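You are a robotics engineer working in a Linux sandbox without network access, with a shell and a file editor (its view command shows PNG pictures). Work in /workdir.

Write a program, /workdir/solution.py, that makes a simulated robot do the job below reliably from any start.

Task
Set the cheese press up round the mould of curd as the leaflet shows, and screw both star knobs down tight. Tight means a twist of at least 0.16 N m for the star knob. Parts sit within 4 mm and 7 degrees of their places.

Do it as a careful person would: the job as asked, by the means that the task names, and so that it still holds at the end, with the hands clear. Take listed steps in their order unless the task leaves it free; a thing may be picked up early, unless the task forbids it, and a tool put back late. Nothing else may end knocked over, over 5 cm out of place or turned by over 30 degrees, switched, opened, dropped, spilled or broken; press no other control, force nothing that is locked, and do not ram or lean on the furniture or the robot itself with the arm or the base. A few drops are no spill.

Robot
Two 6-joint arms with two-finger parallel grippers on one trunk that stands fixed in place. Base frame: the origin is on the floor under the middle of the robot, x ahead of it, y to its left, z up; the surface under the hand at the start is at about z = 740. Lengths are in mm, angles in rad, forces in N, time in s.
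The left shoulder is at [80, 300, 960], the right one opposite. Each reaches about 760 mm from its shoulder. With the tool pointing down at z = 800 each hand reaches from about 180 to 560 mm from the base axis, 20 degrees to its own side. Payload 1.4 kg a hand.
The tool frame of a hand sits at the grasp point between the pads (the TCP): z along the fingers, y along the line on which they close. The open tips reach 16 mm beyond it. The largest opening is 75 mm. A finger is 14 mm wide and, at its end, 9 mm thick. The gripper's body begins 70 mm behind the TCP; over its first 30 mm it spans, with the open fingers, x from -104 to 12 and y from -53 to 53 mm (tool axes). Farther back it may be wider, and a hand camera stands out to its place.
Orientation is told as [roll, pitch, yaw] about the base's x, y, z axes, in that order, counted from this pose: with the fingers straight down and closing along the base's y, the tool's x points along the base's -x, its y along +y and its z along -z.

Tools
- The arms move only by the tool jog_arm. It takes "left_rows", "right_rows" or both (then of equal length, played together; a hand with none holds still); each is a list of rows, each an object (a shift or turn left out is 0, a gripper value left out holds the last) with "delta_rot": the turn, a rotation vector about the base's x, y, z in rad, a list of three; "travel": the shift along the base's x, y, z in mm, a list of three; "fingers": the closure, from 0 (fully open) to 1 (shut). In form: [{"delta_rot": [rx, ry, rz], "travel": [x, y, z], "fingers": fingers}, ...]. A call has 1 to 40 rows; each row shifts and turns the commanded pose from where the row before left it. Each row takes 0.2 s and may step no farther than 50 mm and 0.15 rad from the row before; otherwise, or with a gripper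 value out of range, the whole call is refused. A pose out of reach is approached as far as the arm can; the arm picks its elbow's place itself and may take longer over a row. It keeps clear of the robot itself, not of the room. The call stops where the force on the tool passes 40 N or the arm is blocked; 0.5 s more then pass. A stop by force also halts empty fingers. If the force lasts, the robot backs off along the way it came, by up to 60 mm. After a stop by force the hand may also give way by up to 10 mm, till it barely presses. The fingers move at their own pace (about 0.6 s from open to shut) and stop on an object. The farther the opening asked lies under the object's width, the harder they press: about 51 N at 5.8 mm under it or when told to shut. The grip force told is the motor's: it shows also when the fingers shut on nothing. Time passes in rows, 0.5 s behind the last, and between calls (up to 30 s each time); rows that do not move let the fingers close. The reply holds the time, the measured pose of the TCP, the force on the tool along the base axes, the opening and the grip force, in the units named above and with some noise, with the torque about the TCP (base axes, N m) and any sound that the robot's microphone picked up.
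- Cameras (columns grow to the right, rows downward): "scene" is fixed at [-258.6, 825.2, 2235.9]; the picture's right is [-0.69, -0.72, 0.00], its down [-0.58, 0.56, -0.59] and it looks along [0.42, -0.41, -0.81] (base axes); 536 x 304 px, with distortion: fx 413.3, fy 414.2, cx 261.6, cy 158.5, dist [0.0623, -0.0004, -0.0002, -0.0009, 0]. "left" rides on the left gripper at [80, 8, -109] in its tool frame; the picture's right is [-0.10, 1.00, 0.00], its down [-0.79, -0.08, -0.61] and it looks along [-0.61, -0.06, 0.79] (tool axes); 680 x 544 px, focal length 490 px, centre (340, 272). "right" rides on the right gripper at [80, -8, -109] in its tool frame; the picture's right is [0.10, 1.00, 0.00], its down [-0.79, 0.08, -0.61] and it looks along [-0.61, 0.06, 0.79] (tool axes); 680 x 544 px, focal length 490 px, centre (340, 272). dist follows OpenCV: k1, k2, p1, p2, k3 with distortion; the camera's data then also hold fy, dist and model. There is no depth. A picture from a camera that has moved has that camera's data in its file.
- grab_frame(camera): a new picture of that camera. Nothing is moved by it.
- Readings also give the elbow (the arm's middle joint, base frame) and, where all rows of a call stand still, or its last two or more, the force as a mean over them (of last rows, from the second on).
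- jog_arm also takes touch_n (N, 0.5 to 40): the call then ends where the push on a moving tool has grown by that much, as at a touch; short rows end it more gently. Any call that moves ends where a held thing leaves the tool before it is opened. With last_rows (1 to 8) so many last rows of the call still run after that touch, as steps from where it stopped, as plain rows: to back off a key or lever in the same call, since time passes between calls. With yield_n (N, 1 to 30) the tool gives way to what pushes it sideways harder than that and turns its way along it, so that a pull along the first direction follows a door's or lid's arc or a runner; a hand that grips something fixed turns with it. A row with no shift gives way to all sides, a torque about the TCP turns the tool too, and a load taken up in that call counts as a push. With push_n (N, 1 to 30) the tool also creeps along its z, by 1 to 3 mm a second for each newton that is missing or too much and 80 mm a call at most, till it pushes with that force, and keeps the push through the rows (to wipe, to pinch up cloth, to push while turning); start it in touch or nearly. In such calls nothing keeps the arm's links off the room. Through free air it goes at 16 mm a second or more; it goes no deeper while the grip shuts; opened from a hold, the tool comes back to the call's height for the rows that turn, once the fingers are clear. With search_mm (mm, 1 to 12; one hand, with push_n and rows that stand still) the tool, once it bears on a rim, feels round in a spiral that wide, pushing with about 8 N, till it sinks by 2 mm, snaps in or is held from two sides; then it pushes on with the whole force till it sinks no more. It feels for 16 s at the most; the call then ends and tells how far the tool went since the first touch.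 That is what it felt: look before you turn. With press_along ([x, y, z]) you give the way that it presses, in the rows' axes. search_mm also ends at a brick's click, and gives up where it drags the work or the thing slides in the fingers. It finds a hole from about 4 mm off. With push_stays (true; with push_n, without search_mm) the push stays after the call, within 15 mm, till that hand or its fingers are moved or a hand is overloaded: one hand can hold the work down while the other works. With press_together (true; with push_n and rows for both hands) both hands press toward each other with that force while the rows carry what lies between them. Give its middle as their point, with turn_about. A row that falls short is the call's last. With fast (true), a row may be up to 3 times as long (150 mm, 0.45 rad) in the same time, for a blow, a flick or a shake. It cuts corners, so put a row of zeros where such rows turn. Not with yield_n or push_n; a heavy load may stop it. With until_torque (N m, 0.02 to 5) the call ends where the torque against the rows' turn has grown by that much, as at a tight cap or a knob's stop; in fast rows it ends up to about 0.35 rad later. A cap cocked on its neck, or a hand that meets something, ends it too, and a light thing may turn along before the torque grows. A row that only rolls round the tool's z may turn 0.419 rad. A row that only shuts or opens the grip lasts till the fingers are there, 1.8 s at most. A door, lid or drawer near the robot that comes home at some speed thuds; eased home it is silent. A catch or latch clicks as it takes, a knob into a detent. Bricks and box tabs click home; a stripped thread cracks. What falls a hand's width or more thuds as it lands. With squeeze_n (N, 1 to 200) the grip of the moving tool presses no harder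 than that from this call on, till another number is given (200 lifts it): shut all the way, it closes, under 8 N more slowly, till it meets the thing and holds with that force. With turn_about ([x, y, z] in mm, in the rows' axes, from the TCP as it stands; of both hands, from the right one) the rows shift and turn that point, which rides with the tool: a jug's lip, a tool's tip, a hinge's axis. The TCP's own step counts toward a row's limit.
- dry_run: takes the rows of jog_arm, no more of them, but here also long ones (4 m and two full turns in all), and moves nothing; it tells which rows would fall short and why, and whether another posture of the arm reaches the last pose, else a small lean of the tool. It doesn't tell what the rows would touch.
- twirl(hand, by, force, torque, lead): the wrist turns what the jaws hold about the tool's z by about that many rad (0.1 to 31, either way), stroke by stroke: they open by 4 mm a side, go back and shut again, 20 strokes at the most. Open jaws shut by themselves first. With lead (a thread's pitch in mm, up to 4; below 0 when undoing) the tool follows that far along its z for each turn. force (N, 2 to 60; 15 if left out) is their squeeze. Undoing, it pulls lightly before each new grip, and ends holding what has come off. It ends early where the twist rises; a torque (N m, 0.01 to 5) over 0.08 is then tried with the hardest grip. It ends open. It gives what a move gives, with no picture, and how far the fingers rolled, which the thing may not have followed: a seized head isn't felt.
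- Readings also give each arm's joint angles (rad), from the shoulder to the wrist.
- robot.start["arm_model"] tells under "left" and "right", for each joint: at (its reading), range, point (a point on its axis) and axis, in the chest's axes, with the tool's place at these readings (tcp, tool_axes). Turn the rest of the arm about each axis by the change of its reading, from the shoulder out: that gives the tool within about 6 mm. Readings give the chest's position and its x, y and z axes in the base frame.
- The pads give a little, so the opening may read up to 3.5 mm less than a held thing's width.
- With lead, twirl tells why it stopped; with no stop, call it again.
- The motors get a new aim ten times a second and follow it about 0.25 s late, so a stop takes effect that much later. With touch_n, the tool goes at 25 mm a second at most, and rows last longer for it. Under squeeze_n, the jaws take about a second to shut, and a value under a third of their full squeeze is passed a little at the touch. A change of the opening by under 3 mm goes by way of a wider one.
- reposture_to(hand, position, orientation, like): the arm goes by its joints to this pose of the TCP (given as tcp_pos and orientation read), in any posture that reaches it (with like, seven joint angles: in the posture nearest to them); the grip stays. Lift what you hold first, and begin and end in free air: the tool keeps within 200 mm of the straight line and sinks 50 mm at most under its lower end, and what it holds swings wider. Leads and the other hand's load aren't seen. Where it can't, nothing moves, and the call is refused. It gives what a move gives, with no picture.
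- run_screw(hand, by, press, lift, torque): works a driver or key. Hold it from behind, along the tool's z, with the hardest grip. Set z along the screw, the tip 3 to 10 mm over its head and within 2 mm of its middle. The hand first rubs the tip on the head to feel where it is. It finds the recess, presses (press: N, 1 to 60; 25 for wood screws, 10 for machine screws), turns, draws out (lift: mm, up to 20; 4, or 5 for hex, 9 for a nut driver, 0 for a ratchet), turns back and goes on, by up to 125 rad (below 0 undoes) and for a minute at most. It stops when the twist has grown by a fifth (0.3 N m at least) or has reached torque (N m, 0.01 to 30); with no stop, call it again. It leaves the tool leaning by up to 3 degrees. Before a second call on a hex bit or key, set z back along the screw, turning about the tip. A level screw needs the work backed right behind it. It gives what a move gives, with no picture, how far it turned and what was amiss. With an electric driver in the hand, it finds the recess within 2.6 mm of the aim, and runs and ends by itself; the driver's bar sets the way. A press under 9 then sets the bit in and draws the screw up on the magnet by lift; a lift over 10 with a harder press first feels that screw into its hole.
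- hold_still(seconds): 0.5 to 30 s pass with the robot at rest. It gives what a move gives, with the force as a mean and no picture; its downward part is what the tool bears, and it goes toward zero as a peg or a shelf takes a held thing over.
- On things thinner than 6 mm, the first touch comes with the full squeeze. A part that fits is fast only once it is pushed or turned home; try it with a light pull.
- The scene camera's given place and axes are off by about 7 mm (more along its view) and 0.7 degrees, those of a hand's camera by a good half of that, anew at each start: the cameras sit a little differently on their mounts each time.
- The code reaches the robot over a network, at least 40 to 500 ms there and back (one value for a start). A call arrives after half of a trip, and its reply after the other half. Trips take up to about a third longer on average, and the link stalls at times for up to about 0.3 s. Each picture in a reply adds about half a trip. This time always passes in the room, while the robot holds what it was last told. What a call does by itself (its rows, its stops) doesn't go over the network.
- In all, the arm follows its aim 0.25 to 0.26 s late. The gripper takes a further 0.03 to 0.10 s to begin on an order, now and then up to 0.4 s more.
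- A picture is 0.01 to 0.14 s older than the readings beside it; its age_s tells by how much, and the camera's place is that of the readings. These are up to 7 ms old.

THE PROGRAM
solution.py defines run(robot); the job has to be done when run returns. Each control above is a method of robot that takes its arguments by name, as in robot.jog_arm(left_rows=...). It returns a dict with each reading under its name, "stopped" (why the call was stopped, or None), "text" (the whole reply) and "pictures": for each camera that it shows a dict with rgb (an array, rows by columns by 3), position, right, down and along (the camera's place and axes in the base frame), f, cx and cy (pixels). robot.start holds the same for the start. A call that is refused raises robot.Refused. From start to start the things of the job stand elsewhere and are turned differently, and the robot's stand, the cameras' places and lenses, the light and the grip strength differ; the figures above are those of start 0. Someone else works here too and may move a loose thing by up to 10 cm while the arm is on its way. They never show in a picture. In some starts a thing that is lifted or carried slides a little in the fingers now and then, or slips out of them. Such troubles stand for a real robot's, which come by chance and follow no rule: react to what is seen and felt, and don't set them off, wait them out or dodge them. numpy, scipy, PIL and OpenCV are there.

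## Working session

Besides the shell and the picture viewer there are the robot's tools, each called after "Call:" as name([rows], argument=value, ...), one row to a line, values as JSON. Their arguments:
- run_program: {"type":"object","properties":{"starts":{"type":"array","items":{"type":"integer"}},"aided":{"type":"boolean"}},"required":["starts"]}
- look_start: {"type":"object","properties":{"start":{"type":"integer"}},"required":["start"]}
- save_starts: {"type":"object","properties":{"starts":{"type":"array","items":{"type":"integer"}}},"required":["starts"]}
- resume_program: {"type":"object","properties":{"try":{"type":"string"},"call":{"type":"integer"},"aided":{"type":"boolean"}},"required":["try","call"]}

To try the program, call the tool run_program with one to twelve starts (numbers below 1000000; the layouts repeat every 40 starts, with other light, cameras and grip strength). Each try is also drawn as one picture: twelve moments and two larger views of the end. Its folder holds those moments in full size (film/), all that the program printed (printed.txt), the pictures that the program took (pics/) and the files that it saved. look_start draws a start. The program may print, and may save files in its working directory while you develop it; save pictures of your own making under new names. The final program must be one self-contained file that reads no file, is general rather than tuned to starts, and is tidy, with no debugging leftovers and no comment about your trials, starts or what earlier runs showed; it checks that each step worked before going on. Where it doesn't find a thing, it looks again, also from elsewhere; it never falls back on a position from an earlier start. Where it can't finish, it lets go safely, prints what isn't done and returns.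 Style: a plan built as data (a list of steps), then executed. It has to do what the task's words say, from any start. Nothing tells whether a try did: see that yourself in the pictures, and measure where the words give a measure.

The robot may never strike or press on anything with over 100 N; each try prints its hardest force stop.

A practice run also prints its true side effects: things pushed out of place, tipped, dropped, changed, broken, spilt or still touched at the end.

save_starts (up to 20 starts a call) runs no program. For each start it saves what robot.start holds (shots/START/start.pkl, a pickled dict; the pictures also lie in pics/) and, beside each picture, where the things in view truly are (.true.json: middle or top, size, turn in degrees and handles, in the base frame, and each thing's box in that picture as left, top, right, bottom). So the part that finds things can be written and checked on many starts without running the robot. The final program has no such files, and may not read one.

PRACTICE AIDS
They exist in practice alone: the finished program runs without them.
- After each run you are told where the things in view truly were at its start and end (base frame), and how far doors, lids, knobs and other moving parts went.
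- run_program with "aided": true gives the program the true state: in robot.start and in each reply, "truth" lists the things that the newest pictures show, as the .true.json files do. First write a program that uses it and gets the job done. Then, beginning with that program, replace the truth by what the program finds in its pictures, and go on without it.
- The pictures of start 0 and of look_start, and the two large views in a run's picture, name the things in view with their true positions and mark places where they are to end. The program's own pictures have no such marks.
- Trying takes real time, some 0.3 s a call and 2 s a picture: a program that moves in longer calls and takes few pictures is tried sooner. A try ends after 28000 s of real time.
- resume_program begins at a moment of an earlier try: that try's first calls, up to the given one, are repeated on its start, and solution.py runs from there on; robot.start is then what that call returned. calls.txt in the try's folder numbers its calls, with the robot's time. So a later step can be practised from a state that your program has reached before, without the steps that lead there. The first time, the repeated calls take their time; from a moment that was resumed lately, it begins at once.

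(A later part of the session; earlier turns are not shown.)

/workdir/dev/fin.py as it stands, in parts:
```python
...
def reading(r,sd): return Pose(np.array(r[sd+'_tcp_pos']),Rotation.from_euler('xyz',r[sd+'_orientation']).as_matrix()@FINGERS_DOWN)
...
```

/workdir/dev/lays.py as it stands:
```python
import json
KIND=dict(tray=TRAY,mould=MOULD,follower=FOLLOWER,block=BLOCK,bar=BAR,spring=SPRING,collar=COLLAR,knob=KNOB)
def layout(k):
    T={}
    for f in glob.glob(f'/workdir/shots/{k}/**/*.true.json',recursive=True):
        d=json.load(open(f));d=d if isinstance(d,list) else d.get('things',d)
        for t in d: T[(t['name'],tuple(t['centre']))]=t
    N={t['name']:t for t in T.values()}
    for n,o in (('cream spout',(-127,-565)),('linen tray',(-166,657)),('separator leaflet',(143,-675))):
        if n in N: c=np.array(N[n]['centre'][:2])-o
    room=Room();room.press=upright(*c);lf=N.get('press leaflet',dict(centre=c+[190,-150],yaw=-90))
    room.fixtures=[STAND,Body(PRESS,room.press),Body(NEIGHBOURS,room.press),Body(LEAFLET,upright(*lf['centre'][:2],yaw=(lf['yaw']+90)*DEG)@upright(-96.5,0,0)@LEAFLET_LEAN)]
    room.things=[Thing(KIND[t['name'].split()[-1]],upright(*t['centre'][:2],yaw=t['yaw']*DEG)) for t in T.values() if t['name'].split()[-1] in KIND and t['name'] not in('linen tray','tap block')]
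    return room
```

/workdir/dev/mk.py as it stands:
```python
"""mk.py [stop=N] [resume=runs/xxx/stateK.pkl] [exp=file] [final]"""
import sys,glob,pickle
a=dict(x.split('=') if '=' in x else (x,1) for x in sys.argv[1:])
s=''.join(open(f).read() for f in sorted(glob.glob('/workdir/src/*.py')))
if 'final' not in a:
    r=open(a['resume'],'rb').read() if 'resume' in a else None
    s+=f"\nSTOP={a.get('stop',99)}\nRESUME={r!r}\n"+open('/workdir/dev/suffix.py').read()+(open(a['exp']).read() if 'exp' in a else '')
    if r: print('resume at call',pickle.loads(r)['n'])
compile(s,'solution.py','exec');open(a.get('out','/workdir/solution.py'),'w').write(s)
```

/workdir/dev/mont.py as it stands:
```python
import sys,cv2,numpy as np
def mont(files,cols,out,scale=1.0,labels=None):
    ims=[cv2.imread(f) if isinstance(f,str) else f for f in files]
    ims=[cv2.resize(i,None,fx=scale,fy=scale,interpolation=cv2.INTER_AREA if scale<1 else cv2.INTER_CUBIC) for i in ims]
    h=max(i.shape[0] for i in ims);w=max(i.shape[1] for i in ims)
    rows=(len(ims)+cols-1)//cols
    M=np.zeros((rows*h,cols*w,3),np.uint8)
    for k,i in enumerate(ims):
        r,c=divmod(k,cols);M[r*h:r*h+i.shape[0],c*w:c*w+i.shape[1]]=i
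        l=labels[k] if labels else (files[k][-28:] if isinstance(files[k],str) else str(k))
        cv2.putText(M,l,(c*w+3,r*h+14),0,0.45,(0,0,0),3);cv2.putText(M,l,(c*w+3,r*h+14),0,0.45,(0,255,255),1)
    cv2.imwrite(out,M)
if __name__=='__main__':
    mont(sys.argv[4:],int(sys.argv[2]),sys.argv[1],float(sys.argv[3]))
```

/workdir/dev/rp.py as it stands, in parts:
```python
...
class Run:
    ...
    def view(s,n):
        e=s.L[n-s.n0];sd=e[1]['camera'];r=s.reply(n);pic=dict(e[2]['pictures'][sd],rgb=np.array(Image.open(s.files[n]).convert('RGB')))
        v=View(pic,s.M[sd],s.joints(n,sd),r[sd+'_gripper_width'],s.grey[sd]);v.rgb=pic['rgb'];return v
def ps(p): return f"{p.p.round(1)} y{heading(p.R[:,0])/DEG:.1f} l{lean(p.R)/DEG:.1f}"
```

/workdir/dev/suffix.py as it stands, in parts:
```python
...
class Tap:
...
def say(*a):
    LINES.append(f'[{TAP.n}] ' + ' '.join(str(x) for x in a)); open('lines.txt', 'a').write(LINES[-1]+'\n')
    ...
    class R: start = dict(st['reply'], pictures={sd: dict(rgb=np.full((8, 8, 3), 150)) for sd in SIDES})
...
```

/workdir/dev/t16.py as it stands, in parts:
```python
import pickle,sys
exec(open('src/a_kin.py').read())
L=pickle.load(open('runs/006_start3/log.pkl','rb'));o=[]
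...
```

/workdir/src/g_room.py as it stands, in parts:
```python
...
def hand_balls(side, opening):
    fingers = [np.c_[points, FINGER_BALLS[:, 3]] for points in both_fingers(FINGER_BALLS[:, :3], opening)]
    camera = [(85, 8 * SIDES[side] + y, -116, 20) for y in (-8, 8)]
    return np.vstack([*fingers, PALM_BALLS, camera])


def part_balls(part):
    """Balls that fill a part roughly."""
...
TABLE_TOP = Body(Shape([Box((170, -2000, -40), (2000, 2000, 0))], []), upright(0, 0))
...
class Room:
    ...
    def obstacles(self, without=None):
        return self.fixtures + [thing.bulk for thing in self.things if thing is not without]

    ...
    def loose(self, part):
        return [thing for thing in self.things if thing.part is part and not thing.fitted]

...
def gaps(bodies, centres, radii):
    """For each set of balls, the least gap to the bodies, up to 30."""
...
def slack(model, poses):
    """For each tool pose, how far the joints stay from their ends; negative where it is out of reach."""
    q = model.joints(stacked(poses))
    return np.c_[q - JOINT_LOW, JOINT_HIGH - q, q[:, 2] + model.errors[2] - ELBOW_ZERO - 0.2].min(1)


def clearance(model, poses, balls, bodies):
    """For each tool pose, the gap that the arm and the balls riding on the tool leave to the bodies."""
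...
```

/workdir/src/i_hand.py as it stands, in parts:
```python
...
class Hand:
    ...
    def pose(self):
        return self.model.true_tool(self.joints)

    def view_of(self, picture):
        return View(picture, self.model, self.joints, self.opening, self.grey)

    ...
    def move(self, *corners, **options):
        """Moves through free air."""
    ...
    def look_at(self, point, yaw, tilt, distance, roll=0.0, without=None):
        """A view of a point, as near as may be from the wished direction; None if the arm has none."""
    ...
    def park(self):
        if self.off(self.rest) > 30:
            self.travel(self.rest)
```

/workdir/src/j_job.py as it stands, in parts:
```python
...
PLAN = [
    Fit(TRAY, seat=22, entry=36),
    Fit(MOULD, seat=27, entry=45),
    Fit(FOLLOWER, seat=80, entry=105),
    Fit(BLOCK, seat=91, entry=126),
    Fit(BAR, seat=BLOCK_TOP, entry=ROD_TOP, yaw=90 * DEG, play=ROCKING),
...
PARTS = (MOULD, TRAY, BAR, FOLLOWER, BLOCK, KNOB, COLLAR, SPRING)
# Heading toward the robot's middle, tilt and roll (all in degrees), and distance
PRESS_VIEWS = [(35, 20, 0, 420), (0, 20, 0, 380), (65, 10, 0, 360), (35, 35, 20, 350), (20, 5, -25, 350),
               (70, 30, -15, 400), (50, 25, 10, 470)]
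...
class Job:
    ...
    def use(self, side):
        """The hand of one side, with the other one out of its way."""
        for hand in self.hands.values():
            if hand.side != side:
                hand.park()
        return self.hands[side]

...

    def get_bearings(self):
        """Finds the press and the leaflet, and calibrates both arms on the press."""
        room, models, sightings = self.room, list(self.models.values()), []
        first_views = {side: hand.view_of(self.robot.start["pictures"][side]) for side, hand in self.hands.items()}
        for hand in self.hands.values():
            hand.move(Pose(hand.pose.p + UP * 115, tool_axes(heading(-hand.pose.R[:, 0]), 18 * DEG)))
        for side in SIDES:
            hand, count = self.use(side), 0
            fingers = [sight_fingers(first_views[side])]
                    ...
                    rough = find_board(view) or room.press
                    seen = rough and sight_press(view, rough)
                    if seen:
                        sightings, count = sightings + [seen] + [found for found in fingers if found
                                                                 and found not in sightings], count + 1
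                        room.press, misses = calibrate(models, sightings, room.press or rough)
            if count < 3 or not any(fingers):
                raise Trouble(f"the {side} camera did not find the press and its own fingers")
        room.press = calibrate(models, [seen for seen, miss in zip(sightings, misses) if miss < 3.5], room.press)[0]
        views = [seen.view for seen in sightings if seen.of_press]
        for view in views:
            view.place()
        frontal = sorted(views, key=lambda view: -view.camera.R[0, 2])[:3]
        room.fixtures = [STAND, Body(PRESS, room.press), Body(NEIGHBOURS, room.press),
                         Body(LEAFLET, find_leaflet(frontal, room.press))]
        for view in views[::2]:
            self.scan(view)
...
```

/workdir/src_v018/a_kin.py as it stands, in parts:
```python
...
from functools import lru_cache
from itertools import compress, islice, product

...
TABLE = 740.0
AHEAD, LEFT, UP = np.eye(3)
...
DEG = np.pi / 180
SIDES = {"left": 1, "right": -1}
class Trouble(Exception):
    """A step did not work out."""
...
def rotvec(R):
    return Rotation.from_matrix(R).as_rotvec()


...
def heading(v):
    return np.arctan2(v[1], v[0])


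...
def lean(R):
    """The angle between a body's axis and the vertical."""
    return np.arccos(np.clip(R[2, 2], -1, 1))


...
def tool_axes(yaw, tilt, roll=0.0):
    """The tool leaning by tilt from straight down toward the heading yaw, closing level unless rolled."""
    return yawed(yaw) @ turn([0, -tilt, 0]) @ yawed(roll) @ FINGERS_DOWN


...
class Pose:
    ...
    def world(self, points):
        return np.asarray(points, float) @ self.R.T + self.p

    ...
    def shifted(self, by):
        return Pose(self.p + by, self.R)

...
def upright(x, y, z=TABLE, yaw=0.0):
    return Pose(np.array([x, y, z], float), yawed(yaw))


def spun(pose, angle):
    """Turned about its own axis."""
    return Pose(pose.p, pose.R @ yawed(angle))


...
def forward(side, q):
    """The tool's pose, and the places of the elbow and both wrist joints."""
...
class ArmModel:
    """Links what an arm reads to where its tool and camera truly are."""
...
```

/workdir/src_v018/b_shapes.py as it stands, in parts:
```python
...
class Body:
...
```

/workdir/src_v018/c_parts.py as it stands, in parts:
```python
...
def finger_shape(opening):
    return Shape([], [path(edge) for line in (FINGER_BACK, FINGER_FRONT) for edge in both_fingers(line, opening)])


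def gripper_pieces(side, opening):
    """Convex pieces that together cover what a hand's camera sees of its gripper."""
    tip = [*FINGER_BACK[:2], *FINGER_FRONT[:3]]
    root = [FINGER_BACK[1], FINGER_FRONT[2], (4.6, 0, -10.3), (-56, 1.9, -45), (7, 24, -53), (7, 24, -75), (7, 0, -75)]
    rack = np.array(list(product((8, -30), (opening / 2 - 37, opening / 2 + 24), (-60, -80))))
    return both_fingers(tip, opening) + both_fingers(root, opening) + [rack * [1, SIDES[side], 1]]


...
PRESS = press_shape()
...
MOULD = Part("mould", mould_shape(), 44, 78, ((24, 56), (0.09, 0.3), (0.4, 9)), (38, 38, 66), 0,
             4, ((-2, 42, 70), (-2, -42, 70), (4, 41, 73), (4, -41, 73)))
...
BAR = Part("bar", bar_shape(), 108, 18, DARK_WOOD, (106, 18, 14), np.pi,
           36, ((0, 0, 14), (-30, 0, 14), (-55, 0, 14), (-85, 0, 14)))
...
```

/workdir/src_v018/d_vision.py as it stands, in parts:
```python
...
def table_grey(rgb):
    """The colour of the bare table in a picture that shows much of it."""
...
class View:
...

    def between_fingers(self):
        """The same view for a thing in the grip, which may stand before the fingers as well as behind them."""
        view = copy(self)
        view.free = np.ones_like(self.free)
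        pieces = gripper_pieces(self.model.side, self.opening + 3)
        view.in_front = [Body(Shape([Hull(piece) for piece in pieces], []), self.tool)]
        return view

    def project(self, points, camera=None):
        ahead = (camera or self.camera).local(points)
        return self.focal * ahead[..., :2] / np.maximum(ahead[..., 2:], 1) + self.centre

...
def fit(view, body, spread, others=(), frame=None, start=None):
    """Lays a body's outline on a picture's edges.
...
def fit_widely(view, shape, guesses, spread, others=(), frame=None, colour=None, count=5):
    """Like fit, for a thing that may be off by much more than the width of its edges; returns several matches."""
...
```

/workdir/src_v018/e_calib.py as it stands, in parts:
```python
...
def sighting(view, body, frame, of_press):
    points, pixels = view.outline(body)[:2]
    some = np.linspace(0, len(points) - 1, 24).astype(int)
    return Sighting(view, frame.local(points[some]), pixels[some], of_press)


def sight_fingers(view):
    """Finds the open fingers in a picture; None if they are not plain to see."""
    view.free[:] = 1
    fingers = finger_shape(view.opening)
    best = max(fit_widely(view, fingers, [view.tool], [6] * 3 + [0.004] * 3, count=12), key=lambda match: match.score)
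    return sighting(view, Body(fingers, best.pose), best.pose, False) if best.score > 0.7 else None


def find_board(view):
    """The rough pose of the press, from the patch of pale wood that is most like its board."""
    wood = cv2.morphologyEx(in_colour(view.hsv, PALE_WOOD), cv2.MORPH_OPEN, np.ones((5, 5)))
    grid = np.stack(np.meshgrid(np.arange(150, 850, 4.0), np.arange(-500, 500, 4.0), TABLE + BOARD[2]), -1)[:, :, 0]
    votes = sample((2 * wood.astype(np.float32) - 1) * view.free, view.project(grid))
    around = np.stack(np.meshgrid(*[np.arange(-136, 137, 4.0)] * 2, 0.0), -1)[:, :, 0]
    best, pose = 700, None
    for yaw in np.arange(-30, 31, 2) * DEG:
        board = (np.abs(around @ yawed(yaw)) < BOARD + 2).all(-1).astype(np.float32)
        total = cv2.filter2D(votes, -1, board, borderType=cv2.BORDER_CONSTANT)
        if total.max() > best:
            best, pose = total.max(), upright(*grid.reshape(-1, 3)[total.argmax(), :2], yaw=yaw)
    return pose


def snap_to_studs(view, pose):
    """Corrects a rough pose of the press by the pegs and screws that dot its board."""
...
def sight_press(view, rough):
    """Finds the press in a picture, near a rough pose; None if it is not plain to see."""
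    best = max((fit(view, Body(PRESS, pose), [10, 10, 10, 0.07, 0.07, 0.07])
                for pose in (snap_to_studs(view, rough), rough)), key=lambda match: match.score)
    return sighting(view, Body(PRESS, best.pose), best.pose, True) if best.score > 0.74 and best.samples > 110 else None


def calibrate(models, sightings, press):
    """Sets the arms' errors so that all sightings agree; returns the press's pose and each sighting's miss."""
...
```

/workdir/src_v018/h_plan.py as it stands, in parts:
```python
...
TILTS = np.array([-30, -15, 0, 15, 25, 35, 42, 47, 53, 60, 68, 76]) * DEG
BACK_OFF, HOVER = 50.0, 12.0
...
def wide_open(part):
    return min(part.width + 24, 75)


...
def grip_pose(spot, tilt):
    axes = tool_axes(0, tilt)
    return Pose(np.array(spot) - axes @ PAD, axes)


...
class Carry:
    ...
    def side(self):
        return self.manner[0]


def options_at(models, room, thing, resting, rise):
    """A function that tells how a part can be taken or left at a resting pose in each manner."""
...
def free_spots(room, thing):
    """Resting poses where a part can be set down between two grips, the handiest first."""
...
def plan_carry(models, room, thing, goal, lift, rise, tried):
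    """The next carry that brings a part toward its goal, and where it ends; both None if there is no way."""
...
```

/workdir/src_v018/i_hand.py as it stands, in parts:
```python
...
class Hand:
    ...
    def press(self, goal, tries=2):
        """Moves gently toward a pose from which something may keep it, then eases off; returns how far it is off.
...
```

```bash
cd /workdir; for r in 015_start47 015_start65 017_start80 017_start92 017_start95 018_start67 020_start41 022_start108 022_start115 022_start119 014_start71 014_start61; do echo $r; grep -E "plan |not where" runs/$r/lines.txt | grep -B1 -A1 "not where" | cut -c1-110 | head -6; done
cat > dev/c2.py <<'E'
from fin import *
exec(open('dev/lays.py').read())
M={s:ArmModel(s) for s in SIDES}
rng=np.random.default_rng(int(sys.argv[1]))
def case(k,i,rng):
    room=layout(k)
    for j,step in enumerate(PLAN[:i+1]):
        part=step.part;goal=room.press@upright(*step.at,step.seat,step.yaw);c=room.loose(part)
        if not c: return None
        th=max(c,key=lambda t:t.pose.p[1])
        if j<i: th.pose=goal;th.fitted=True
    for _ in range(50):
        a=rng.uniform(0,6.28);d=rng.uniform(60,100);p=th.pose.shifted(d*np.array([np.cos(a),np.sin(a),0]))
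        b=part_balls(part)
        if p.p[0]>180+part.radius*(part is not BAR) and gaps(room.obstacles(th),p.world(b[:,:3])[None],b[:,3])[0]>1: break
    else: return None
    th.pose=p
    return room,th,goal,step
if __name__=='__main__':
  for n in range(int(sys.argv[2])):
    k=rng.integers(40);i=rng.choice([0,1,1,2,3,4,5,7,9]);c=case(k,i,rng)
    if not c: continue
    room,th,goal,step=c;t0=time.time()
    ca,end=plan_carry(M,room,th,goal,27,step.rise+HOVER,[])
    print(k,i,th.part.name,th.pose.p[:2].round(),(th.pose.p-room.press.p)[:2].round(),'FAIL' if not ca else f"{ca.side[0]}{ca.manner[2]/DEG:.0f}/{ca.cost:.1f} {'' if end is goal else 'via'}",round(time.time()-t0),flush=True)
E
export OMP_NUM_THREADS=1; (timeout 500 python dev/c2.py 1 150 > dev/c2_1.txt &  timeout 500 python dev/c2.py 2 150 > dev/c2_2.txt; wait); cat dev/c2_[12].txt | wc -l; grep -h FAIL dev/c2_[12].txt
```

```text
015_start47
[222] plan bar [ 507.1 -109.6  875.8] y134.7 l2.0 left tilt 60 cost 2.2 yaw -45>-90 direct 2s
[225] TROUBLE the bar is not where it was
[225] plan bar [ 507.1 -109.6  875.8] y134.7 l2.0 left tilt 60 cost 2.2 yaw -45>-90 direct 2s
--
[490] plan collar [ 520.8 -346.4  739.7] y0.0 l0.0 right tilt 25 cost 1.2 yaw -10>10 direct 1s
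[493] TROUBLE the collar is not where it was
015_start65
[229] plan bar [343.2 -42.9 741.2] y93.4 l0.4 right tilt 42 cost 2.4 yaw -267>-270 direct 2s
[232] TROUBLE the bar is not where it was
[239] plan bar [ 280.5 -100.9  741.4] y112.1 l0.0 left tilt 25 cost 2.8 yaw -68>-90 direct 2s
017_start80
[47] plan whey tray [489.2 322.6 740.5] y50.8 l0.0 left tilt 15 cost 2.2 yaw 3>-80 direct 1s
[50] TROUBLE the whey tray is not where it was
[55] plan whey tray [566.  352.  740.6] y-8.0 l0.0 left tilt 15 cost 2.2 yaw 4>-80 direct 1s
017_start92
[64] plan mould [693.8 243.8 741.2] y-0.0 l0.0 left tilt 42 cost 0.6 yaw 0>30 direct 1s
[68] TROUBLE the mould is not where it was
[73] plan mould [619.7 271.9 741.1] y-0.0 l0.0 left tilt 25 cost 0.6 yaw -10>-60 direct 3s
017_start95
[71] plan mould [522.4 153.5 741.3] y0.0 l0.1 right tilt 47 cost 0.3 yaw 50>30 direct 1s
[75] TROUBLE the mould is not where it was
[80] plan mould [507.6 242.8 741.4] y0.0 l0.1 left tilt 35 cost 0.7 yaw -10>-60 direct 2s
018_start67
[74] plan mould [529.5 241.8 741.9] y0.0 l0.1 left tilt 35 at (-2, 42, 70) cost 0.6 yaw 0>50 direct 4s
[77] TROUBLE the mould is not where it was
[84] plan mould [454.  269.4 741.6] y0.0 l0.1 left tilt 25 at (-2, -42, 70) cost 0.6 yaw -10>-60 direct 4s
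020_start41
[43] plan whey tray [437.8 212.1 740. ] y30.1 l0.0 right tilt 35 at (-4, 60, 18.5) cost 1.9 yaw 78>59 direct 3
[47] TROUBLE the whey tray is not where it was
[52] plan whey tray [470.7 306.9 739.6] y30.6 l0.0 left tilt 25 at (-4, -60, 18.5) cost 2.0 yaw -17>-61 direct
022_start108
[249] plan collar [ 317.3 -175.4  740. ] y-0.0 l0.0 left tilt 25 at (0, 0, 14) cost 1.2 yaw -60>-30 direct 3s
[253] TROUBLE the collar is not where it was
[258] plan collar [ 391.9 -188.3  739.4] y-0.0 l0.0 right tilt 35 at (0, 0, 14) cost 1.3 yaw 20>40 direct 3s
022_start115
[169] plan bar [325.6 -18.7 741.3] y84.0 l0.0 right tilt 42 at (-85, 0, 14) cost 2.3 yaw 84>-270 direct 3s
[172] TROUBLE the bar is not where it was
[179] plan bar [299.7  64.2 741.1] y85.0 l0.0 left tilt 35 at (-85, 0, 14) cost 2.2 yaw -95>-90 direct 2s
022_start119
[191] plan spring [327.  -38.7 740.3] y-0.1 l0.0 left tilt 35 at (-3, 0, 28) cost 1.2 yaw -50>-30 direct 3s
[195] TROUBLE the spring is not where it was
[200] plan spring [362.5 -85.  739.9] y45.0 l0.0 left tilt 35 at (-3, 0, 28) cost 1.2 yaw -55>-30 direct 4s
014_start71
[70] plan mould [731.9 163.7 740.1] y-0.0 l0.0 left tilt 60 cost 1.6 yaw -10>10 direct 2s
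[77] TROUBLE the mould is not where it was
[81] plan mould [729.4 162.3 740.5] y-0.0 l0.1 left tilt 60 cost 1.6 yaw -10>10 direct 5s
[87] TROUBLE the mould is not where it was
[90] plan mould [727.7 164.1 739.9] y-0.1 l0.1 left tilt 60 cost 1.6 yaw -10>10 direct 3s
--
014_start61
[45] plan whey tray [453.8 149.9 740.2] y29.6 l0.0 right tilt 47 cost 2.2 yaw 42>20 direct 3s
[50] TROUBLE the whey tray is not where it was
[53] plan whey tray [453.8 150.  740.2] y29.5 l0.0 right tilt 47 cost 2.2 yaw 42>20 direct 4s
[57] TROUBLE the whey tray is not where it was
[60] plan whey tray [453.7 150.2 740. ] y29.7 l0.0 right tilt 47 cost 2.2 yaw 42>20 direct 3s
[64] TROUBLE the whey tray is not where it was
298
18 3 pusher block [787. 334.] [233. 389.] FAIL 0
21 1 mould [743.  17.] [189. 122.] FAIL 0
23 4 bar [209. 113.] [-195.   68.] FAIL 0
31 1 mould [779. 203.] [225. 208.] FAIL 5
18 1 mould [783.  80.] [229. 135.] FAIL 0
32 4 bar [404. -21.] [-100.   34.] FAIL 1
18 3 pusher block [774. 181.] [220. 236.] FAIL 0
25 4 bar [353.  15.] [-101.  -30.] FAIL 0
```

```bash
cd /workdir; cat > dev/c3.py <<'E'
from fin import *
exec(open('dev/lays.py').read())
M={s:ArmModel(s) for s in SIDES}
st=pickle.load(open('shots/0/start.pkl','rb'))
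for j in st['arm_model']['left'] if isinstance(st['arm_model']['left'],list) else st['arm_model']['left'].items(): print(j)
for k,i,at in [(21,1,(788,60)),(21,1,(743,17)),(31,1,(779,203)),(18,1,(783,80)),(18,3,(787,334)),(18,3,(774,181))]:
    room=layout(k)
    for j,step in enumerate(PLAN[:i+1]):
        part=step.part;goal=room.press@upright(*step.at,step.seat,step.yaw);th=room.loose(part)[0]
        if j<i: th.pose=goal;th.fitted=True
    th.pose=upright(*at);print(k,part.name,at)
    for sd in SIDES:
      for tilt in (60,64,68,72,76,80,85,90):
        best=[]
        for spot in part.grips+(((8,40,73),(8,-40,73),(14,39,74),(14,-39,74)) if part is MOULD else ((-8,0,34),)):
            g=grip_pose(spot,tilt*DEG);T=[spun(th.pose,s*DEG)@g for s in np.arange(-60,61,5)]
            sl=slack(M[sd],T);sl2=slack(M[sd],[t.shifted(UP*27) for t in T]);c=clearance(M[sd],T,hand_balls(sd,wide_open(part)),room.obstacles(th));o=clearance(M[sd],T,hand_balls(sd,wide_open(part)),[TABLE_TOP,th.body])
            best+=[(min(sl[n]*30,c[n]-3,o[n]),spot,n*5-60,sl[n].round(2),sl2[n].round(2),c[n].round(),o[n].round(1)) for n in range(len(T))]
        b=max(best)
        if b[0]>-3: print('  ',sd,tilt,*b)
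E
python dev/c3.py
```

```text
('at', [0.00209, 0.47368, 0.0, 1.62333, 1.04842, 1.56696, -0.00227])
('range', [[-2.58309, 3.01942], [-1.53589, 2.05949], [0.0, 0.0], [0.03491, 3.05433], [-1.53589, 1.53589], [0.03491, 3.10669], [-2.05949, 2.05949]])
('point', [[60.0, 300.0, -40.9], [80.0, 299.9, 0.0], [80.0, 299.9, 0.0], [200.4, 299.7, 234.9], [442.4, 299.2, 163.8], [481.6, 299.1, 89.6], [442.0, 299.0, 54.5]])
('axis', [[0.0, 0.0, -1.0], [0.0021, 1.0, 0.0], [0.0, 0.0, 0.0], [0.0021, 1.0, 0.0], [0.0021, 1.0, 0.0], [1.0, -0.0021, -0.0038], [0.0038, 0.0039, 1.0]])
('slides', [False, False, False, False, False, False, False])
('tcp', [397.5, 298.7, -76.4])
('tool_axes', [[-1.0, 0.0044, 0.0038], [0.0044, 1.0, -0.0039], [-0.0038, -0.0039, -1.0]])
21 mould (788, 60)
21 mould (743, 17)
   left 72 -2.2425226325504766 (4, 41, 73) 10 -0.07 -0.07 7.0 -0.1
   left 76 -0.689039300976674 (8, 40, 73) -25 -0.02 0.01 3.0 -0.7
31 mould (779, 203)
   left 60 -1.5030852326734467 (-2, -42, 70) -25 -0.05 -0.08 30.0 1.3
   left 64 0.9947280072116849 (4, -41, 73) -25 0.03 0.02 30.0 5.2
   left 68 3.4026656086142806 (8, -40, 73) -25 0.11 0.11 30.0 4.4
   left 72 4.223584326394592 (14, -39, 74) -25 0.14 0.15 30.0 4.4
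   left 76 0.310960699023326 (14, 39, 74) 30 0.01 0.03 30.0 0.3
18 mould (783, 80)
   left 76 -2.7767427975542773 (4, 41, 73) 0 -0.09 -0.05 30.0 -2.8
18 pusher block (787, 334)
18 pusher block (774, 181)
   left 60 -0.6820549291536737 (-8, 0, 34) -10 -0.02 -0.01 30.0 1.0
```

```bash
cd /workdir; grep -l dry_run -r dev runs/*/solution.py 2>/dev/null | head; grep -h "JOINT_LOW =" runs/*/solution.py | uniq -c; cat > dev/c4.py <<'E'
import glob,pickle,numpy as np
for f in sorted(glob.glob('runs/*/log.pkl')):
    try: L=pickle.load(open(f,'rb'))
    except Exception: continue
    try:
        E=[(e[2][s+'_joint angles'][3],s,i,'out of reach' in e[2].get('text','')) for i,e in enumerate(L) for s in('left','right') if isinstance(e[2],dict) and s+'_joint angles' in e[2]]
    except Exception: continue
    if E and min(E)[0]<0.85: print(f,min(E),[(round(e[0],2),e[2]) for e in E if e[3] and e[0]<0.9][:5])
E
python dev/c4.py
```

```text
runs/004_start1/solution.py
     47 JOINT_LOW = np.array([-2.4, -1.3, 0.68, -1.45, 0.25, -1.95])
runs/013_start17/log.pkl (0.478, 'left', 169, True) [(0.48, 169), (0.48, 170)]
runs/013_start7/log.pkl (0.777, 'right', 27, False) []
runs/014_start42/log.pkl (0.785, 'right', 293, False) []
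runs/014_start47/log.pkl (0.749, 'left', 313, False) []
runs/014_start54/log.pkl (0.815, 'left', 116, False) []
runs/015_start47/log.pkl (0.759, 'right', 29, False) []
runs/017_start80/log.pkl (0.757, 'right', 17, False) []
runs/017_start83/log.pkl (0.695, 'right', 223, False) []
runs/017_start89/log.pkl (0.745, 'left', 155, False) []
runs/017_start92/log.pkl (0.764, 'right', 506, False) []
runs/017_start95/log.pkl (0.771, 'left', 198, False) []
runs/018_start40/log.pkl (0.714, 'right', 351, False) []
runs/018_start41/log.pkl (0.766, 'right', 473, False) []
runs/018_start43/log.pkl (0.651, 'right', 243, False) []
runs/018_start46/log.pkl (0.833, 'right', 296, False) []
runs/018_start52/log.pkl (0.67, 'right', 357, False) []
runs/018_start58/log.pkl (0.747, 'left', 104, False) []
runs/018_start67/log.pkl (0.796, 'left', 40, False) []
runs/018_start77/log.pkl (0.789, 'left', 36, False) []
runs/020_start58/log.pkl (0.815, 'left', 113, False) []
runs/020_start77/log.pkl (0.798, 'left', 36, False) []
runs/022_start100/log.pkl (0.649, 'left', 239, False) []
runs/022_start105/log.pkl (0.773, 'right', 323, False) []
runs/022_start111/log.pkl (0.771, 'left', 218, False) []
runs/022_start115/log.pkl (0.761, 'right', 327, False) []
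runs/022_start119/log.pkl (0.775, 'left', 381, False) []
```

```bash
cd /workdir; cat > dev/x_reach.py <<'E'

def experiment(job):
    h=job.use('left'); h.park()
    for sh,wr in ((1.0,0.35),(1.15,0.1),(0.9,0.9)):
      for el in (0.8,0.7,0.62,0.55,0.5,0.45,0.4,0.3):
        q=np.array([-0.0,sh+(0.8-el)/2,el,wr+(0.8-el)/2,np.pi/2,0.]); P=forward('left',q)[0]
        r=job.robot.dry_run(left_rows=[{'travel':(P.p-h.reading.p).tolist(),'delta_rot':rotvec(P.R@h.reading.R.T).tolist()}])
        say(sh,wr,el,P.p,lean(-P.R)/DEG,r['text'][:260].replace('\n',' | '))
E
python dev/mk.py resume=runs/022_start101/state0.pkl exp=dev/x_reach.py; grep -n "^ *43\b" runs/022_start101/calls.txt; sed -n 1,3p runs/022_start101/calls.txt; grep -E "^\[(16[6-9]|170)\]" runs/013_start17/lines.txt | cut -c1-250
```

```text
resume at call 43
43:43 97.9 s grab_frame
1 1.8 s jog_arm
2 3.4 s jog_arm
3 5.5 s jog_arm
[166]   mv r 1 [ 330. -390. 1010.] err [ 1.6  1.8 -0.9] [-0.3 -0.  -0.1] F [-1.0, 0.5, -1.1] w 75.0  
[167]   mv l 1 [ 300. -156.  812.] err [-0.7  1.   3.6] [-0.5 -0.7  0.6] F [-1.6, 3.2, 0.0] w 45.9  
[168]  match spring [ 311.5 -184.   740.8] y44.9 l0.0 shift [ 0.3 -3.1  0.2] 0.91 0.79
[169]   mv l 2 [ 308. -186.  768.] err [-3.9  6.  22.1] [-0.9  0.4 -0.5] F [3.0, -7.3, -1.0] w 45.9  OUT
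[170]   mv l 1 [ 308. -186.  768.] err [-4.4  6.  21.6] [-0.8  0.4 -0.5] F [-0.1, 0.0, 0.5] w 45.9  OUT
[170] TROUBLE the left hand was stopped: something is in its way
```

Call:
resume_program(try="022_start101", call=43)

```text
start 101: the program ran to its end; ended at 104 s after 25 calls; force stops 0; side effects: none; picture: runs/023_start101/film.png
truly, at the start (base frame, mm): whey tray middle [449.0, 145.0, 751.0], turned 85.0 degrees; curd mould middle [701.0, 71.0, 779.0], turned 44.0 degrees; press follower middle [580.0, 276.0, 763.0], turned -83.0 degrees; pusher block middle [592.0, 102.0, 761.0], turned 178.0 degrees; pressure bar middle [416.0, -87.0, 749.0], turned -93.0 degrees; press spring middle [520.0, -353.0, 756.0], turned -51.0 degrees; brass collar middle [398.0, -441.0, 748.0], turned 54.0 degrees; press spring middle [552.0, -444.0, 756.0], turned -141.0 degrees; brass collar middle [433.0, -382.0, 748.0], turned -101.0 degrees; star knob middle [419.0, -253.0, 754.0], turned 137.0 degrees; star knob middle [580.0, -327.0, 754.0], turned 70.0 degrees; skim milk spout middle [263.0, -725.0, 757.0], turned 82.0 degrees; cream spout middle [427.0, -670.0, 757.0], turned 100.0 degrees; linen tray middle [388.0, 552.0, 758.0], turned -90.0 degrees; tap block middle [493.0, -805.0, 754.0], turned 90.0 degrees
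truly, at the end (base frame, mm): whey tray middle [449.0, 145.0, 751.0], turned 85.0 degrees; curd mould middle [701.0, 71.0, 779.0], turned 44.0 degrees; press follower middle [580.0, 276.0, 763.0], turned -83.0 degrees; pusher block middle [592.0, 102.0, 761.0], turned 178.0 degrees; pressure bar middle [416.0, -87.0, 749.0], turned -93.0 degrees; press spring middle [520.0, -353.0, 756.0], turned -51.0 degrees; brass collar middle [398.0, -441.0, 748.0], turned 54.0 degrees; press spring middle [552.0, -444.0, 756.0], turned -141.0 degrees; brass collar middle [433.0, -382.0, 748.0], turned -101.0 degrees; star knob middle [419.0, -253.0, 754.0], turned 137.0 degrees; star knob middle [580.0, -327.0, 754.0], turned 70.0 degrees; linen tray middle [388.0, 552.0, 758.0], turned -90.0 degrees; cream spout middle [427.0, -670.0, 757.0], turned 100.0 degrees; skim milk spout middle [263.0, -725.0, 757.0], turned 82.0 degrees
calls 68 cpu 0 troubles 0
```

```bash
cd /workdir; cut -c1-330 runs/023_start101/lines.txt
```

```text
[44]   mv l 1 [ 330.  390. 1010.] err [ 1.8 -1.1 -0.4] [ 0.6  0.3 -0. ] F [0.6, 0.5, 1.8] w 75.3  
[45] 1.0 0.35 0.8 [731.4 300.  937. ] 56.814074046873 every row is in reach
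[46] 1.0 0.35 0.7 [737.8 300.  938.4] 56.81407404687302 every row is in reach
[47] 1.0 0.35 0.62 [742.  300.  939.1] 56.81407404687301 every row is in reach
[48] 1.0 0.35 0.55 [745.1 300.  939.7] 56.814074046873 every row is in reach
[49] 1.0 0.35 0.5 [747.  300.  939.9] 56.81407404687301 every row is in reach
[50] 1.0 0.35 0.45 [748.5 300.  940.1] 56.814074046873 every row is in reach
[51] 1.0 0.35 0.4 [749.7 300.  940.1] 56.814074046872996 every row is in reach
[52] 1.0 0.35 0.3 [751.3 300.  940. ] 56.814074046873 every row is in reach
[53] 1.15 0.1 0.8 [763.7 300.  883. ] 62.54365199818123 every row is in reach
[54] 1.15 0.1 0.7 [770.2 300.  883.4] 62.54365199818123 every row is in reach
[55] 1.15 0.1 0.62 [774.6 300.  883.5] 62.54365199818125 every row is in reach
[56] 1.15 0.1 0.55 [777.7 300.  883.6] 62.54365199818123 every row is in reach
[57] 1.15 0.1 0.5 [779.6 300.  883.5] 62.54365199818125 every row is in reach
[58] 1.15 0.1 0.45 [781.1 300.  883.5] 62.54365199818125 every row is in reach
[59] 1.15 0.1 0.4 [782.3 300.  883.3] 62.54365199818123 every row is in reach
[60] 1.15 0.1 0.3 [783.8 300.  882.9] 62.54365199818125 every row is in reach
[61] 0.9 0.9 0.8 [623.7 300.  923.4] 31.030973265985953 every row is in reach
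[62] 0.9 0.9 0.7 [629.9 300.  925.4] 31.030973265985942 every row is in reach
[63] 0.9 0.9 0.62 [634.  300.  926.6] 31.030973265985942 every row is in reach
[64] 0.9 0.9 0.55 [637.1 300.  927.4] 31.030973265985967 every row is in reach
[65] 0.9 0.9 0.5 [638.9 300.  927.8] 31.030973265985967 every row is in reach
[66] 0.9 0.9 0.45 [640.4 300.  928.1] 31.030973265985953 every row is in reach
[67] 0.9 0.9 0.4 [641.6 300.  928.3] 31.030973265985953 every row is in reach
[68] 0.9 0.9 0.3 [643.1 300.  928.3] 31.030973265985967 every row is in reach
```

```bash
cd /workdir; cat > dev/c5.py <<'E'
from rp import *
R=Run('runs/022_start103');R.M={s:ArmModel(s) for s in SIDES}
for n in sorted(R.files):
    R.grey={'left':table_grey(np.array(Image.open(sorted(glob.glob(R.d+'/pics/000_left.png')+[R.files[n]])[0]).convert('RGB')))}
    v=R.view(n);r=find_board(v)
    if r:
        b=[fit(v,Body(PRESS,p),[10,10,10,.07,.07,.07]) for p in (snap_to_studs(v,r),r)]
    print(n,r and ps(r),r and [(round(x.score,2),x.samples) for x in b],v.project(np.array([[404,45,762.],[480,0,762]])).round().tolist())
E
python dev/c5.py; ls runs/022_start103/pics; python dev/mont.py 2>/dev/null; cat dev/mont.py
```

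```text
5 None None [[338.0, 24.0], [357.0, 126.0]]
7 [382.  92. 740.] y-2.0 l0.0 [(0.68, 285), (0.32, 258)] [[414.0, 29.0], [356.0, 122.0]]
9 None None [[283.0, 57.0], [353.0, 125.0]]
11 None None [[388.0, 37.0], [364.0, 127.0]]
13 None None [[319.0, 26.0], [355.0, 123.0]]
15 [374.  76. 740.] y0.0 l0.0 [(0.84, 345), (0.27, 327)] [[262.0, 88.0], [357.0, 127.0]]
17 [358.  76. 740.] y0.0 l0.0 [(0.81, 529), (0.18, 498)] [[375.0, 158.0], [411.0, 213.0]]
000_left.json
000_left.png
000_right.json
000_right.png
000_scene.json
000_scene.png
006_left.json
006_left.png
009_left.json
009_left.png
011_left.json
011_left.png
014_left.json
014_left.png
016_left.json
016_left.png
019_left.json
019_left.png
021_left.json
021_left.png
import sys,cv2,numpy as np
def mont(files,cols,out,scale=1.0,labels=None):
    ims=[cv2.imread(f) if isinstance(f,str) else f for f in files]
    ims=[cv2.resize(i,None,fx=scale,fy=scale,interpolation=cv2.INTER_AREA if scale<1 else cv2.INTER_CUBIC) for i in ims]
    h=max(i.shape[0] for i in ims);w=max(i.shape[1] for i in ims)
    rows=(len(ims)+cols-1)//cols
    M=np.zeros((rows*h,cols*w,3),np.uint8)
    for k,i in enumerate(ims):
        r,c=divmod(k,cols);M[r*h:r*h+i.shape[0],c*w:c*w+i.shape[1]]=i
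        l=labels[k] if labels else (files[k][-28:] if isinstance(files[k],str) else str(k))
        cv2.putText(M,l,(c*w+3,r*h+14),0,0.45,(0,0,0),3);cv2.putText(M,l,(c*w+3,r*h+14),0,0.45,(0,255,255),1)
    cv2.imwrite(out,M)
if __name__=='__main__':
    mont(sys.argv[4:],int(sys.argv[2]),sys.argv[1],float(sys.argv[3]))
```

```bash
cd /workdir; cat dev/ed.py; cp -r src src_v022; python - <<'E'
from dev.ed import sub, between
s=open('src/j_job.py').read()
a=s.index('    def get_bearings(self):');b=s.index('        room.press = calibrate(models, [seen for seen, miss')
s=s[:a]+'''    def calibrate_arm(self, hand, fingers, sightings):
        """Adds one camera's sightings of the press and of its fingers; returns how well all sightings agree."""
        room, sign, count = self.room, SIDES[hand.side], 0
        aims = cycle([upright(*at) for at in PRESS_AIMS])
        aim = room.press or next(aims)
        for yaw, tilt, roll, distance in PRESS_VIEWS * 2:
            view = count < 5 and hand.look_at(aim.p + UP * 22, -sign * yaw * DEG, tilt * DEG, distance, sign * roll * DEG)
            if not view:
                continue
            if len(fingers) < 2:
                fingers = fingers + sight_fingers(view)
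            rough = find_board(view) or room.press
            seen = rough and sight_press(view, rough)
            if seen:
                sightings += [seen] + [found for found in fingers if found not in sightings]
                room.press, misses = calibrate(list(self.models.values()), sightings, room.press or rough)
                aim, count = room.press, count + 1
            elif not count:
                aim = rough if rough and np.linalg.norm(rough.p - aim.p) > 25 else next(aims)
        if count < 3 or not fingers:
            raise Trouble(f"the {hand.side} camera did not find the press and its own fingers")
        return misses

    def get_bearings(self):
        """Finds the press and the leaflet, and calibrates both arms on the press."""
        room, models, sightings = self.room, list(self.models.values()), []
        fingers = {side: sight_fingers(hand.view_of(self.robot.start["pictures"][side]))
                   for side, hand in self.hands.items()}
        for hand in self.hands.values():
            hand.move(Pose(hand.pose.p + UP * 115, tool_axes(heading(-hand.pose.R[:, 0]), 18 * DEG)))
        for side in SIDES:
            misses = self.calibrate_arm(self.use(side), fingers[side], sightings)
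'''+s[b:]
s=s.replace('''# Heading toward the robot's middle''','''# Where the press is looked for, as long as nothing like it has been seen
PRESS_AIMS = [(450, 0), (400, 60), (520, -60), (400, -80), (520, 80)]
# Heading toward the robot's middle''')
open('src/j_job.py','w').write(s)
s=open('src/e_calib.py').read()
a=s.index('def sight_fingers');b=s.index('def find_board')
s=s[:a]+'''def sight_fingers(view):
    """A list with the sighting of the open fingers in a picture; empty if they are not plain to see."""
    view, fingers = view.unmasked(), finger_shape(view.opening)
    best = max(fit_widely(view, fingers, [view.tool], [6] * 3 + [0.004] * 3, count=12), key=lambda match: match.score)
    return [sighting(view, Body(fingers, best.pose), best.pose, False)] if best.score > 0.7 else []


'''+s[b:]
open('src/e_calib.py','w').write(s)
s=open('src/d_vision.py').read()
s=s.replace('''    def between_fingers(self):
        """The same view for a thing in the grip, which may stand before the fingers as well as behind them."""
        view = copy(self)
        view.free = np.ones_like(self.free)
        pieces = gripper_pieces(self.model.side, self.opening + 3)
''','''    def unmasked(self):
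        view = copy(self)
        view.free = np.ones_like(self.free)
        return view

    def between_fingers(self):
        """The same view for a thing in the grip, which may stand before the fingers as well as behind them."""
        view, pieces = self.unmasked(), gripper_pieces(self.model.side, self.opening + 3)
''')
open('src/d_vision.py','w').write(s)
s=open('src/a_kin.py').read().replace('import compress, islice','import compress, cycle, islice');open('src/a_kin.py','w').write(s)
E
sed -n 84,135p src/j_job.py
```

```text
def sub(path, *pairs):
    s=open(path).read()
    for a,b in pairs:
        assert s.count(a)==1,(path,s.count(a),a)
        s=s.replace(a,b)
    open(path,'w').write(s)
def between(path,a,b,new):
    s=open(path).read();i=s.index(a);j=s.index(b,i) if b else len(s)
    open(path,'w').write(s[:i]+new+s[j:])
        self.models = {side: hand.model for side, hand in self.hands.items()}
        self.tried = []  # the manners in which the part of the present step was carried

    def use(self, side):
        """The hand of one side, with the other one out of its way."""
        for hand in self.hands.values():
            if hand.side != side:
                hand.park()
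        return self.hands[side]

    # ---- finding things

    def calibrate_arm(self, hand, fingers, sightings):
        """Adds one camera's sightings of the press and of its fingers; returns how well all sightings agree."""
        room, sign, count = self.room, SIDES[hand.side], 0
        aims = cycle([upright(*at) for at in PRESS_AIMS])
        aim = room.press or next(aims)
        for yaw, tilt, roll, distance in PRESS_VIEWS * 2:
            view = count < 5 and hand.look_at(aim.p + UP * 22, -sign * yaw * DEG, tilt * DEG, distance, sign * roll * DEG)
            if not view:
                continue
            if len(fingers) < 2:
                fingers = fingers + sight_fingers(view)
            rough = find_board(view) or room.press
            seen = rough and sight_press(view, rough)
            if seen:
                sightings += [seen] + [found for found in fingers if found not in sightings]
                room.press, misses = calibrate(list(self.models.values()), sightings, room.press or rough)
                aim, count = room.press, count + 1
            elif not count:
                aim = rough if rough and np.linalg.norm(rough.p - aim.p) > 25 else next(aims)
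        if count < 3 or not fingers:
            raise Trouble(f"the {hand.side} camera did not find the press and its own fingers")
        return misses

    def get_bearings(self):
        """Finds the press and the leaflet, and calibrates both arms on the press."""
        room, models, sightings = self.room, list(self.models.values()), []
        fingers = {side: sight_fingers(hand.view_of(self.robot.start["pictures"][side]))
                   for side, hand in self.hands.items()}
        for hand in self.hands.values():
            hand.move(Pose(hand.pose.p + UP * 115, tool_axes(heading(-hand.pose.R[:, 0]), 18 * DEG)))
        for side in SIDES:
            misses = self.calibrate_arm(self.use(side), fingers[side], sightings)
        room.press = calibrate(models, [seen for seen, miss in zip(sightings, misses) if miss < 3.5], room.press)[0]
        views = [seen.view for seen in sightings if seen.of_press]
        for view in views:
            view.place()
        frontal = sorted(views, key=lambda view: -view.camera.R[0, 2])[:3]
        room.fixtures = [STAND, Body(PRESS, room.press), Body(NEIGHBOURS, room.press),
                         Body(LEAFLET, find_leaflet(frontal, room.press))]
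        for view in views[::2]:
```

```bash
cd /workdir; cat > dev/c6.py <<'E'
from fin import *
exec(open('dev/lays.py').read())
M={s:ArmModel(s) for s in SIDES}
def mk(k,i,at):
    room=layout(k)
    for j,step in enumerate(PLAN[:i+1]):
        part=step.part;goal=room.press@upright(*step.at,step.seat,step.yaw);th=max(room.loose(part),key=lambda t:t.pose.p[1])
        if j<i: th.pose=goal;th.fitted=True
    th.pose=Pose(np.array([*at,TABLE]),th.pose.R);return room,th,goal,step
if __name__=='__main__':
  for k,i,at in [(31,1,(779,203)),(23,4,(209,113)),(32,4,(404,-21)),(25,4,(353,15))]:
    room,th,goal,step=mk(k,i,at);print(k,th.part.name,at,heading(th.pose.R[:,0])/DEG)
    src=options_at(M,room,th,th.pose,27);end=options_at(M,room,th,goal,step.rise+HOVER)
    ms=[m for m in product(SIDES,th.part.grips,TILTS) if src(*m,True)]
    print([(m[0],m[1],round(m[2]/DEG),bool(end(*m,False))) for m in ms])
    b=part_balls(th.part);print('gap',gaps(room.obstacles(th),th.pose.world(b[:,:3])[None],b[:,3]))
    for sp in free_spots(room,th):
        bt=options_at(M,room,th,sp,20);print(' ',sp.p.round(),[bool(bt(*m,False)) for m in ms])
E
python dev/c6.py
```

```text
31 mould (779, 203) -62.0
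[('left', (4, 41, 73), 68, False), ('left', (4, -41, 73), 68, False)]
gap [11.02]
  [594. 215. 740.] [False, False]
  [534. 215. 740.] [False, False]
  [654. 195. 740.] [False, False]
  [474. 235. 740.] [False, False]
  [414. 255. 740.] [False, False]
  [594. 275. 740.] [False, False]
  [394. 315. 740.] [False, False]
23 bar (209, 113) -92.0
[]
gap [30.]
  [404.  45. 873.] []
  [404.  45. 873.] []
  [404.  45. 873.] []
  [404.  45. 873.] []
  [404.  45. 873.] []
  [404.  45. 873.] []
  [404.  45. 873.] []
32 bar (404, -21) -93.0
[]
gap [8.37]
  [504. -55. 873.] []
  [504. -55. 873.] []
  [504. -55. 873.] []
  [504. -55. 873.] []
  [504. -55. 873.] []
  [504. -55. 873.] []
  [504. -55. 873.] []
25 bar (353, 15) -87.0
[]
gap [9.02]
  [454.  45. 873.] []
  [454.  45. 873.] []
  [454.  45. 873.] []
  [454.  45. 873.] []
  [454.  45. 873.] []
  [454.  45. 873.] []
  [454.  45. 873.] []
```

```bash
cd /workdir; python dev/mk.py
```

```text
(no output)
```

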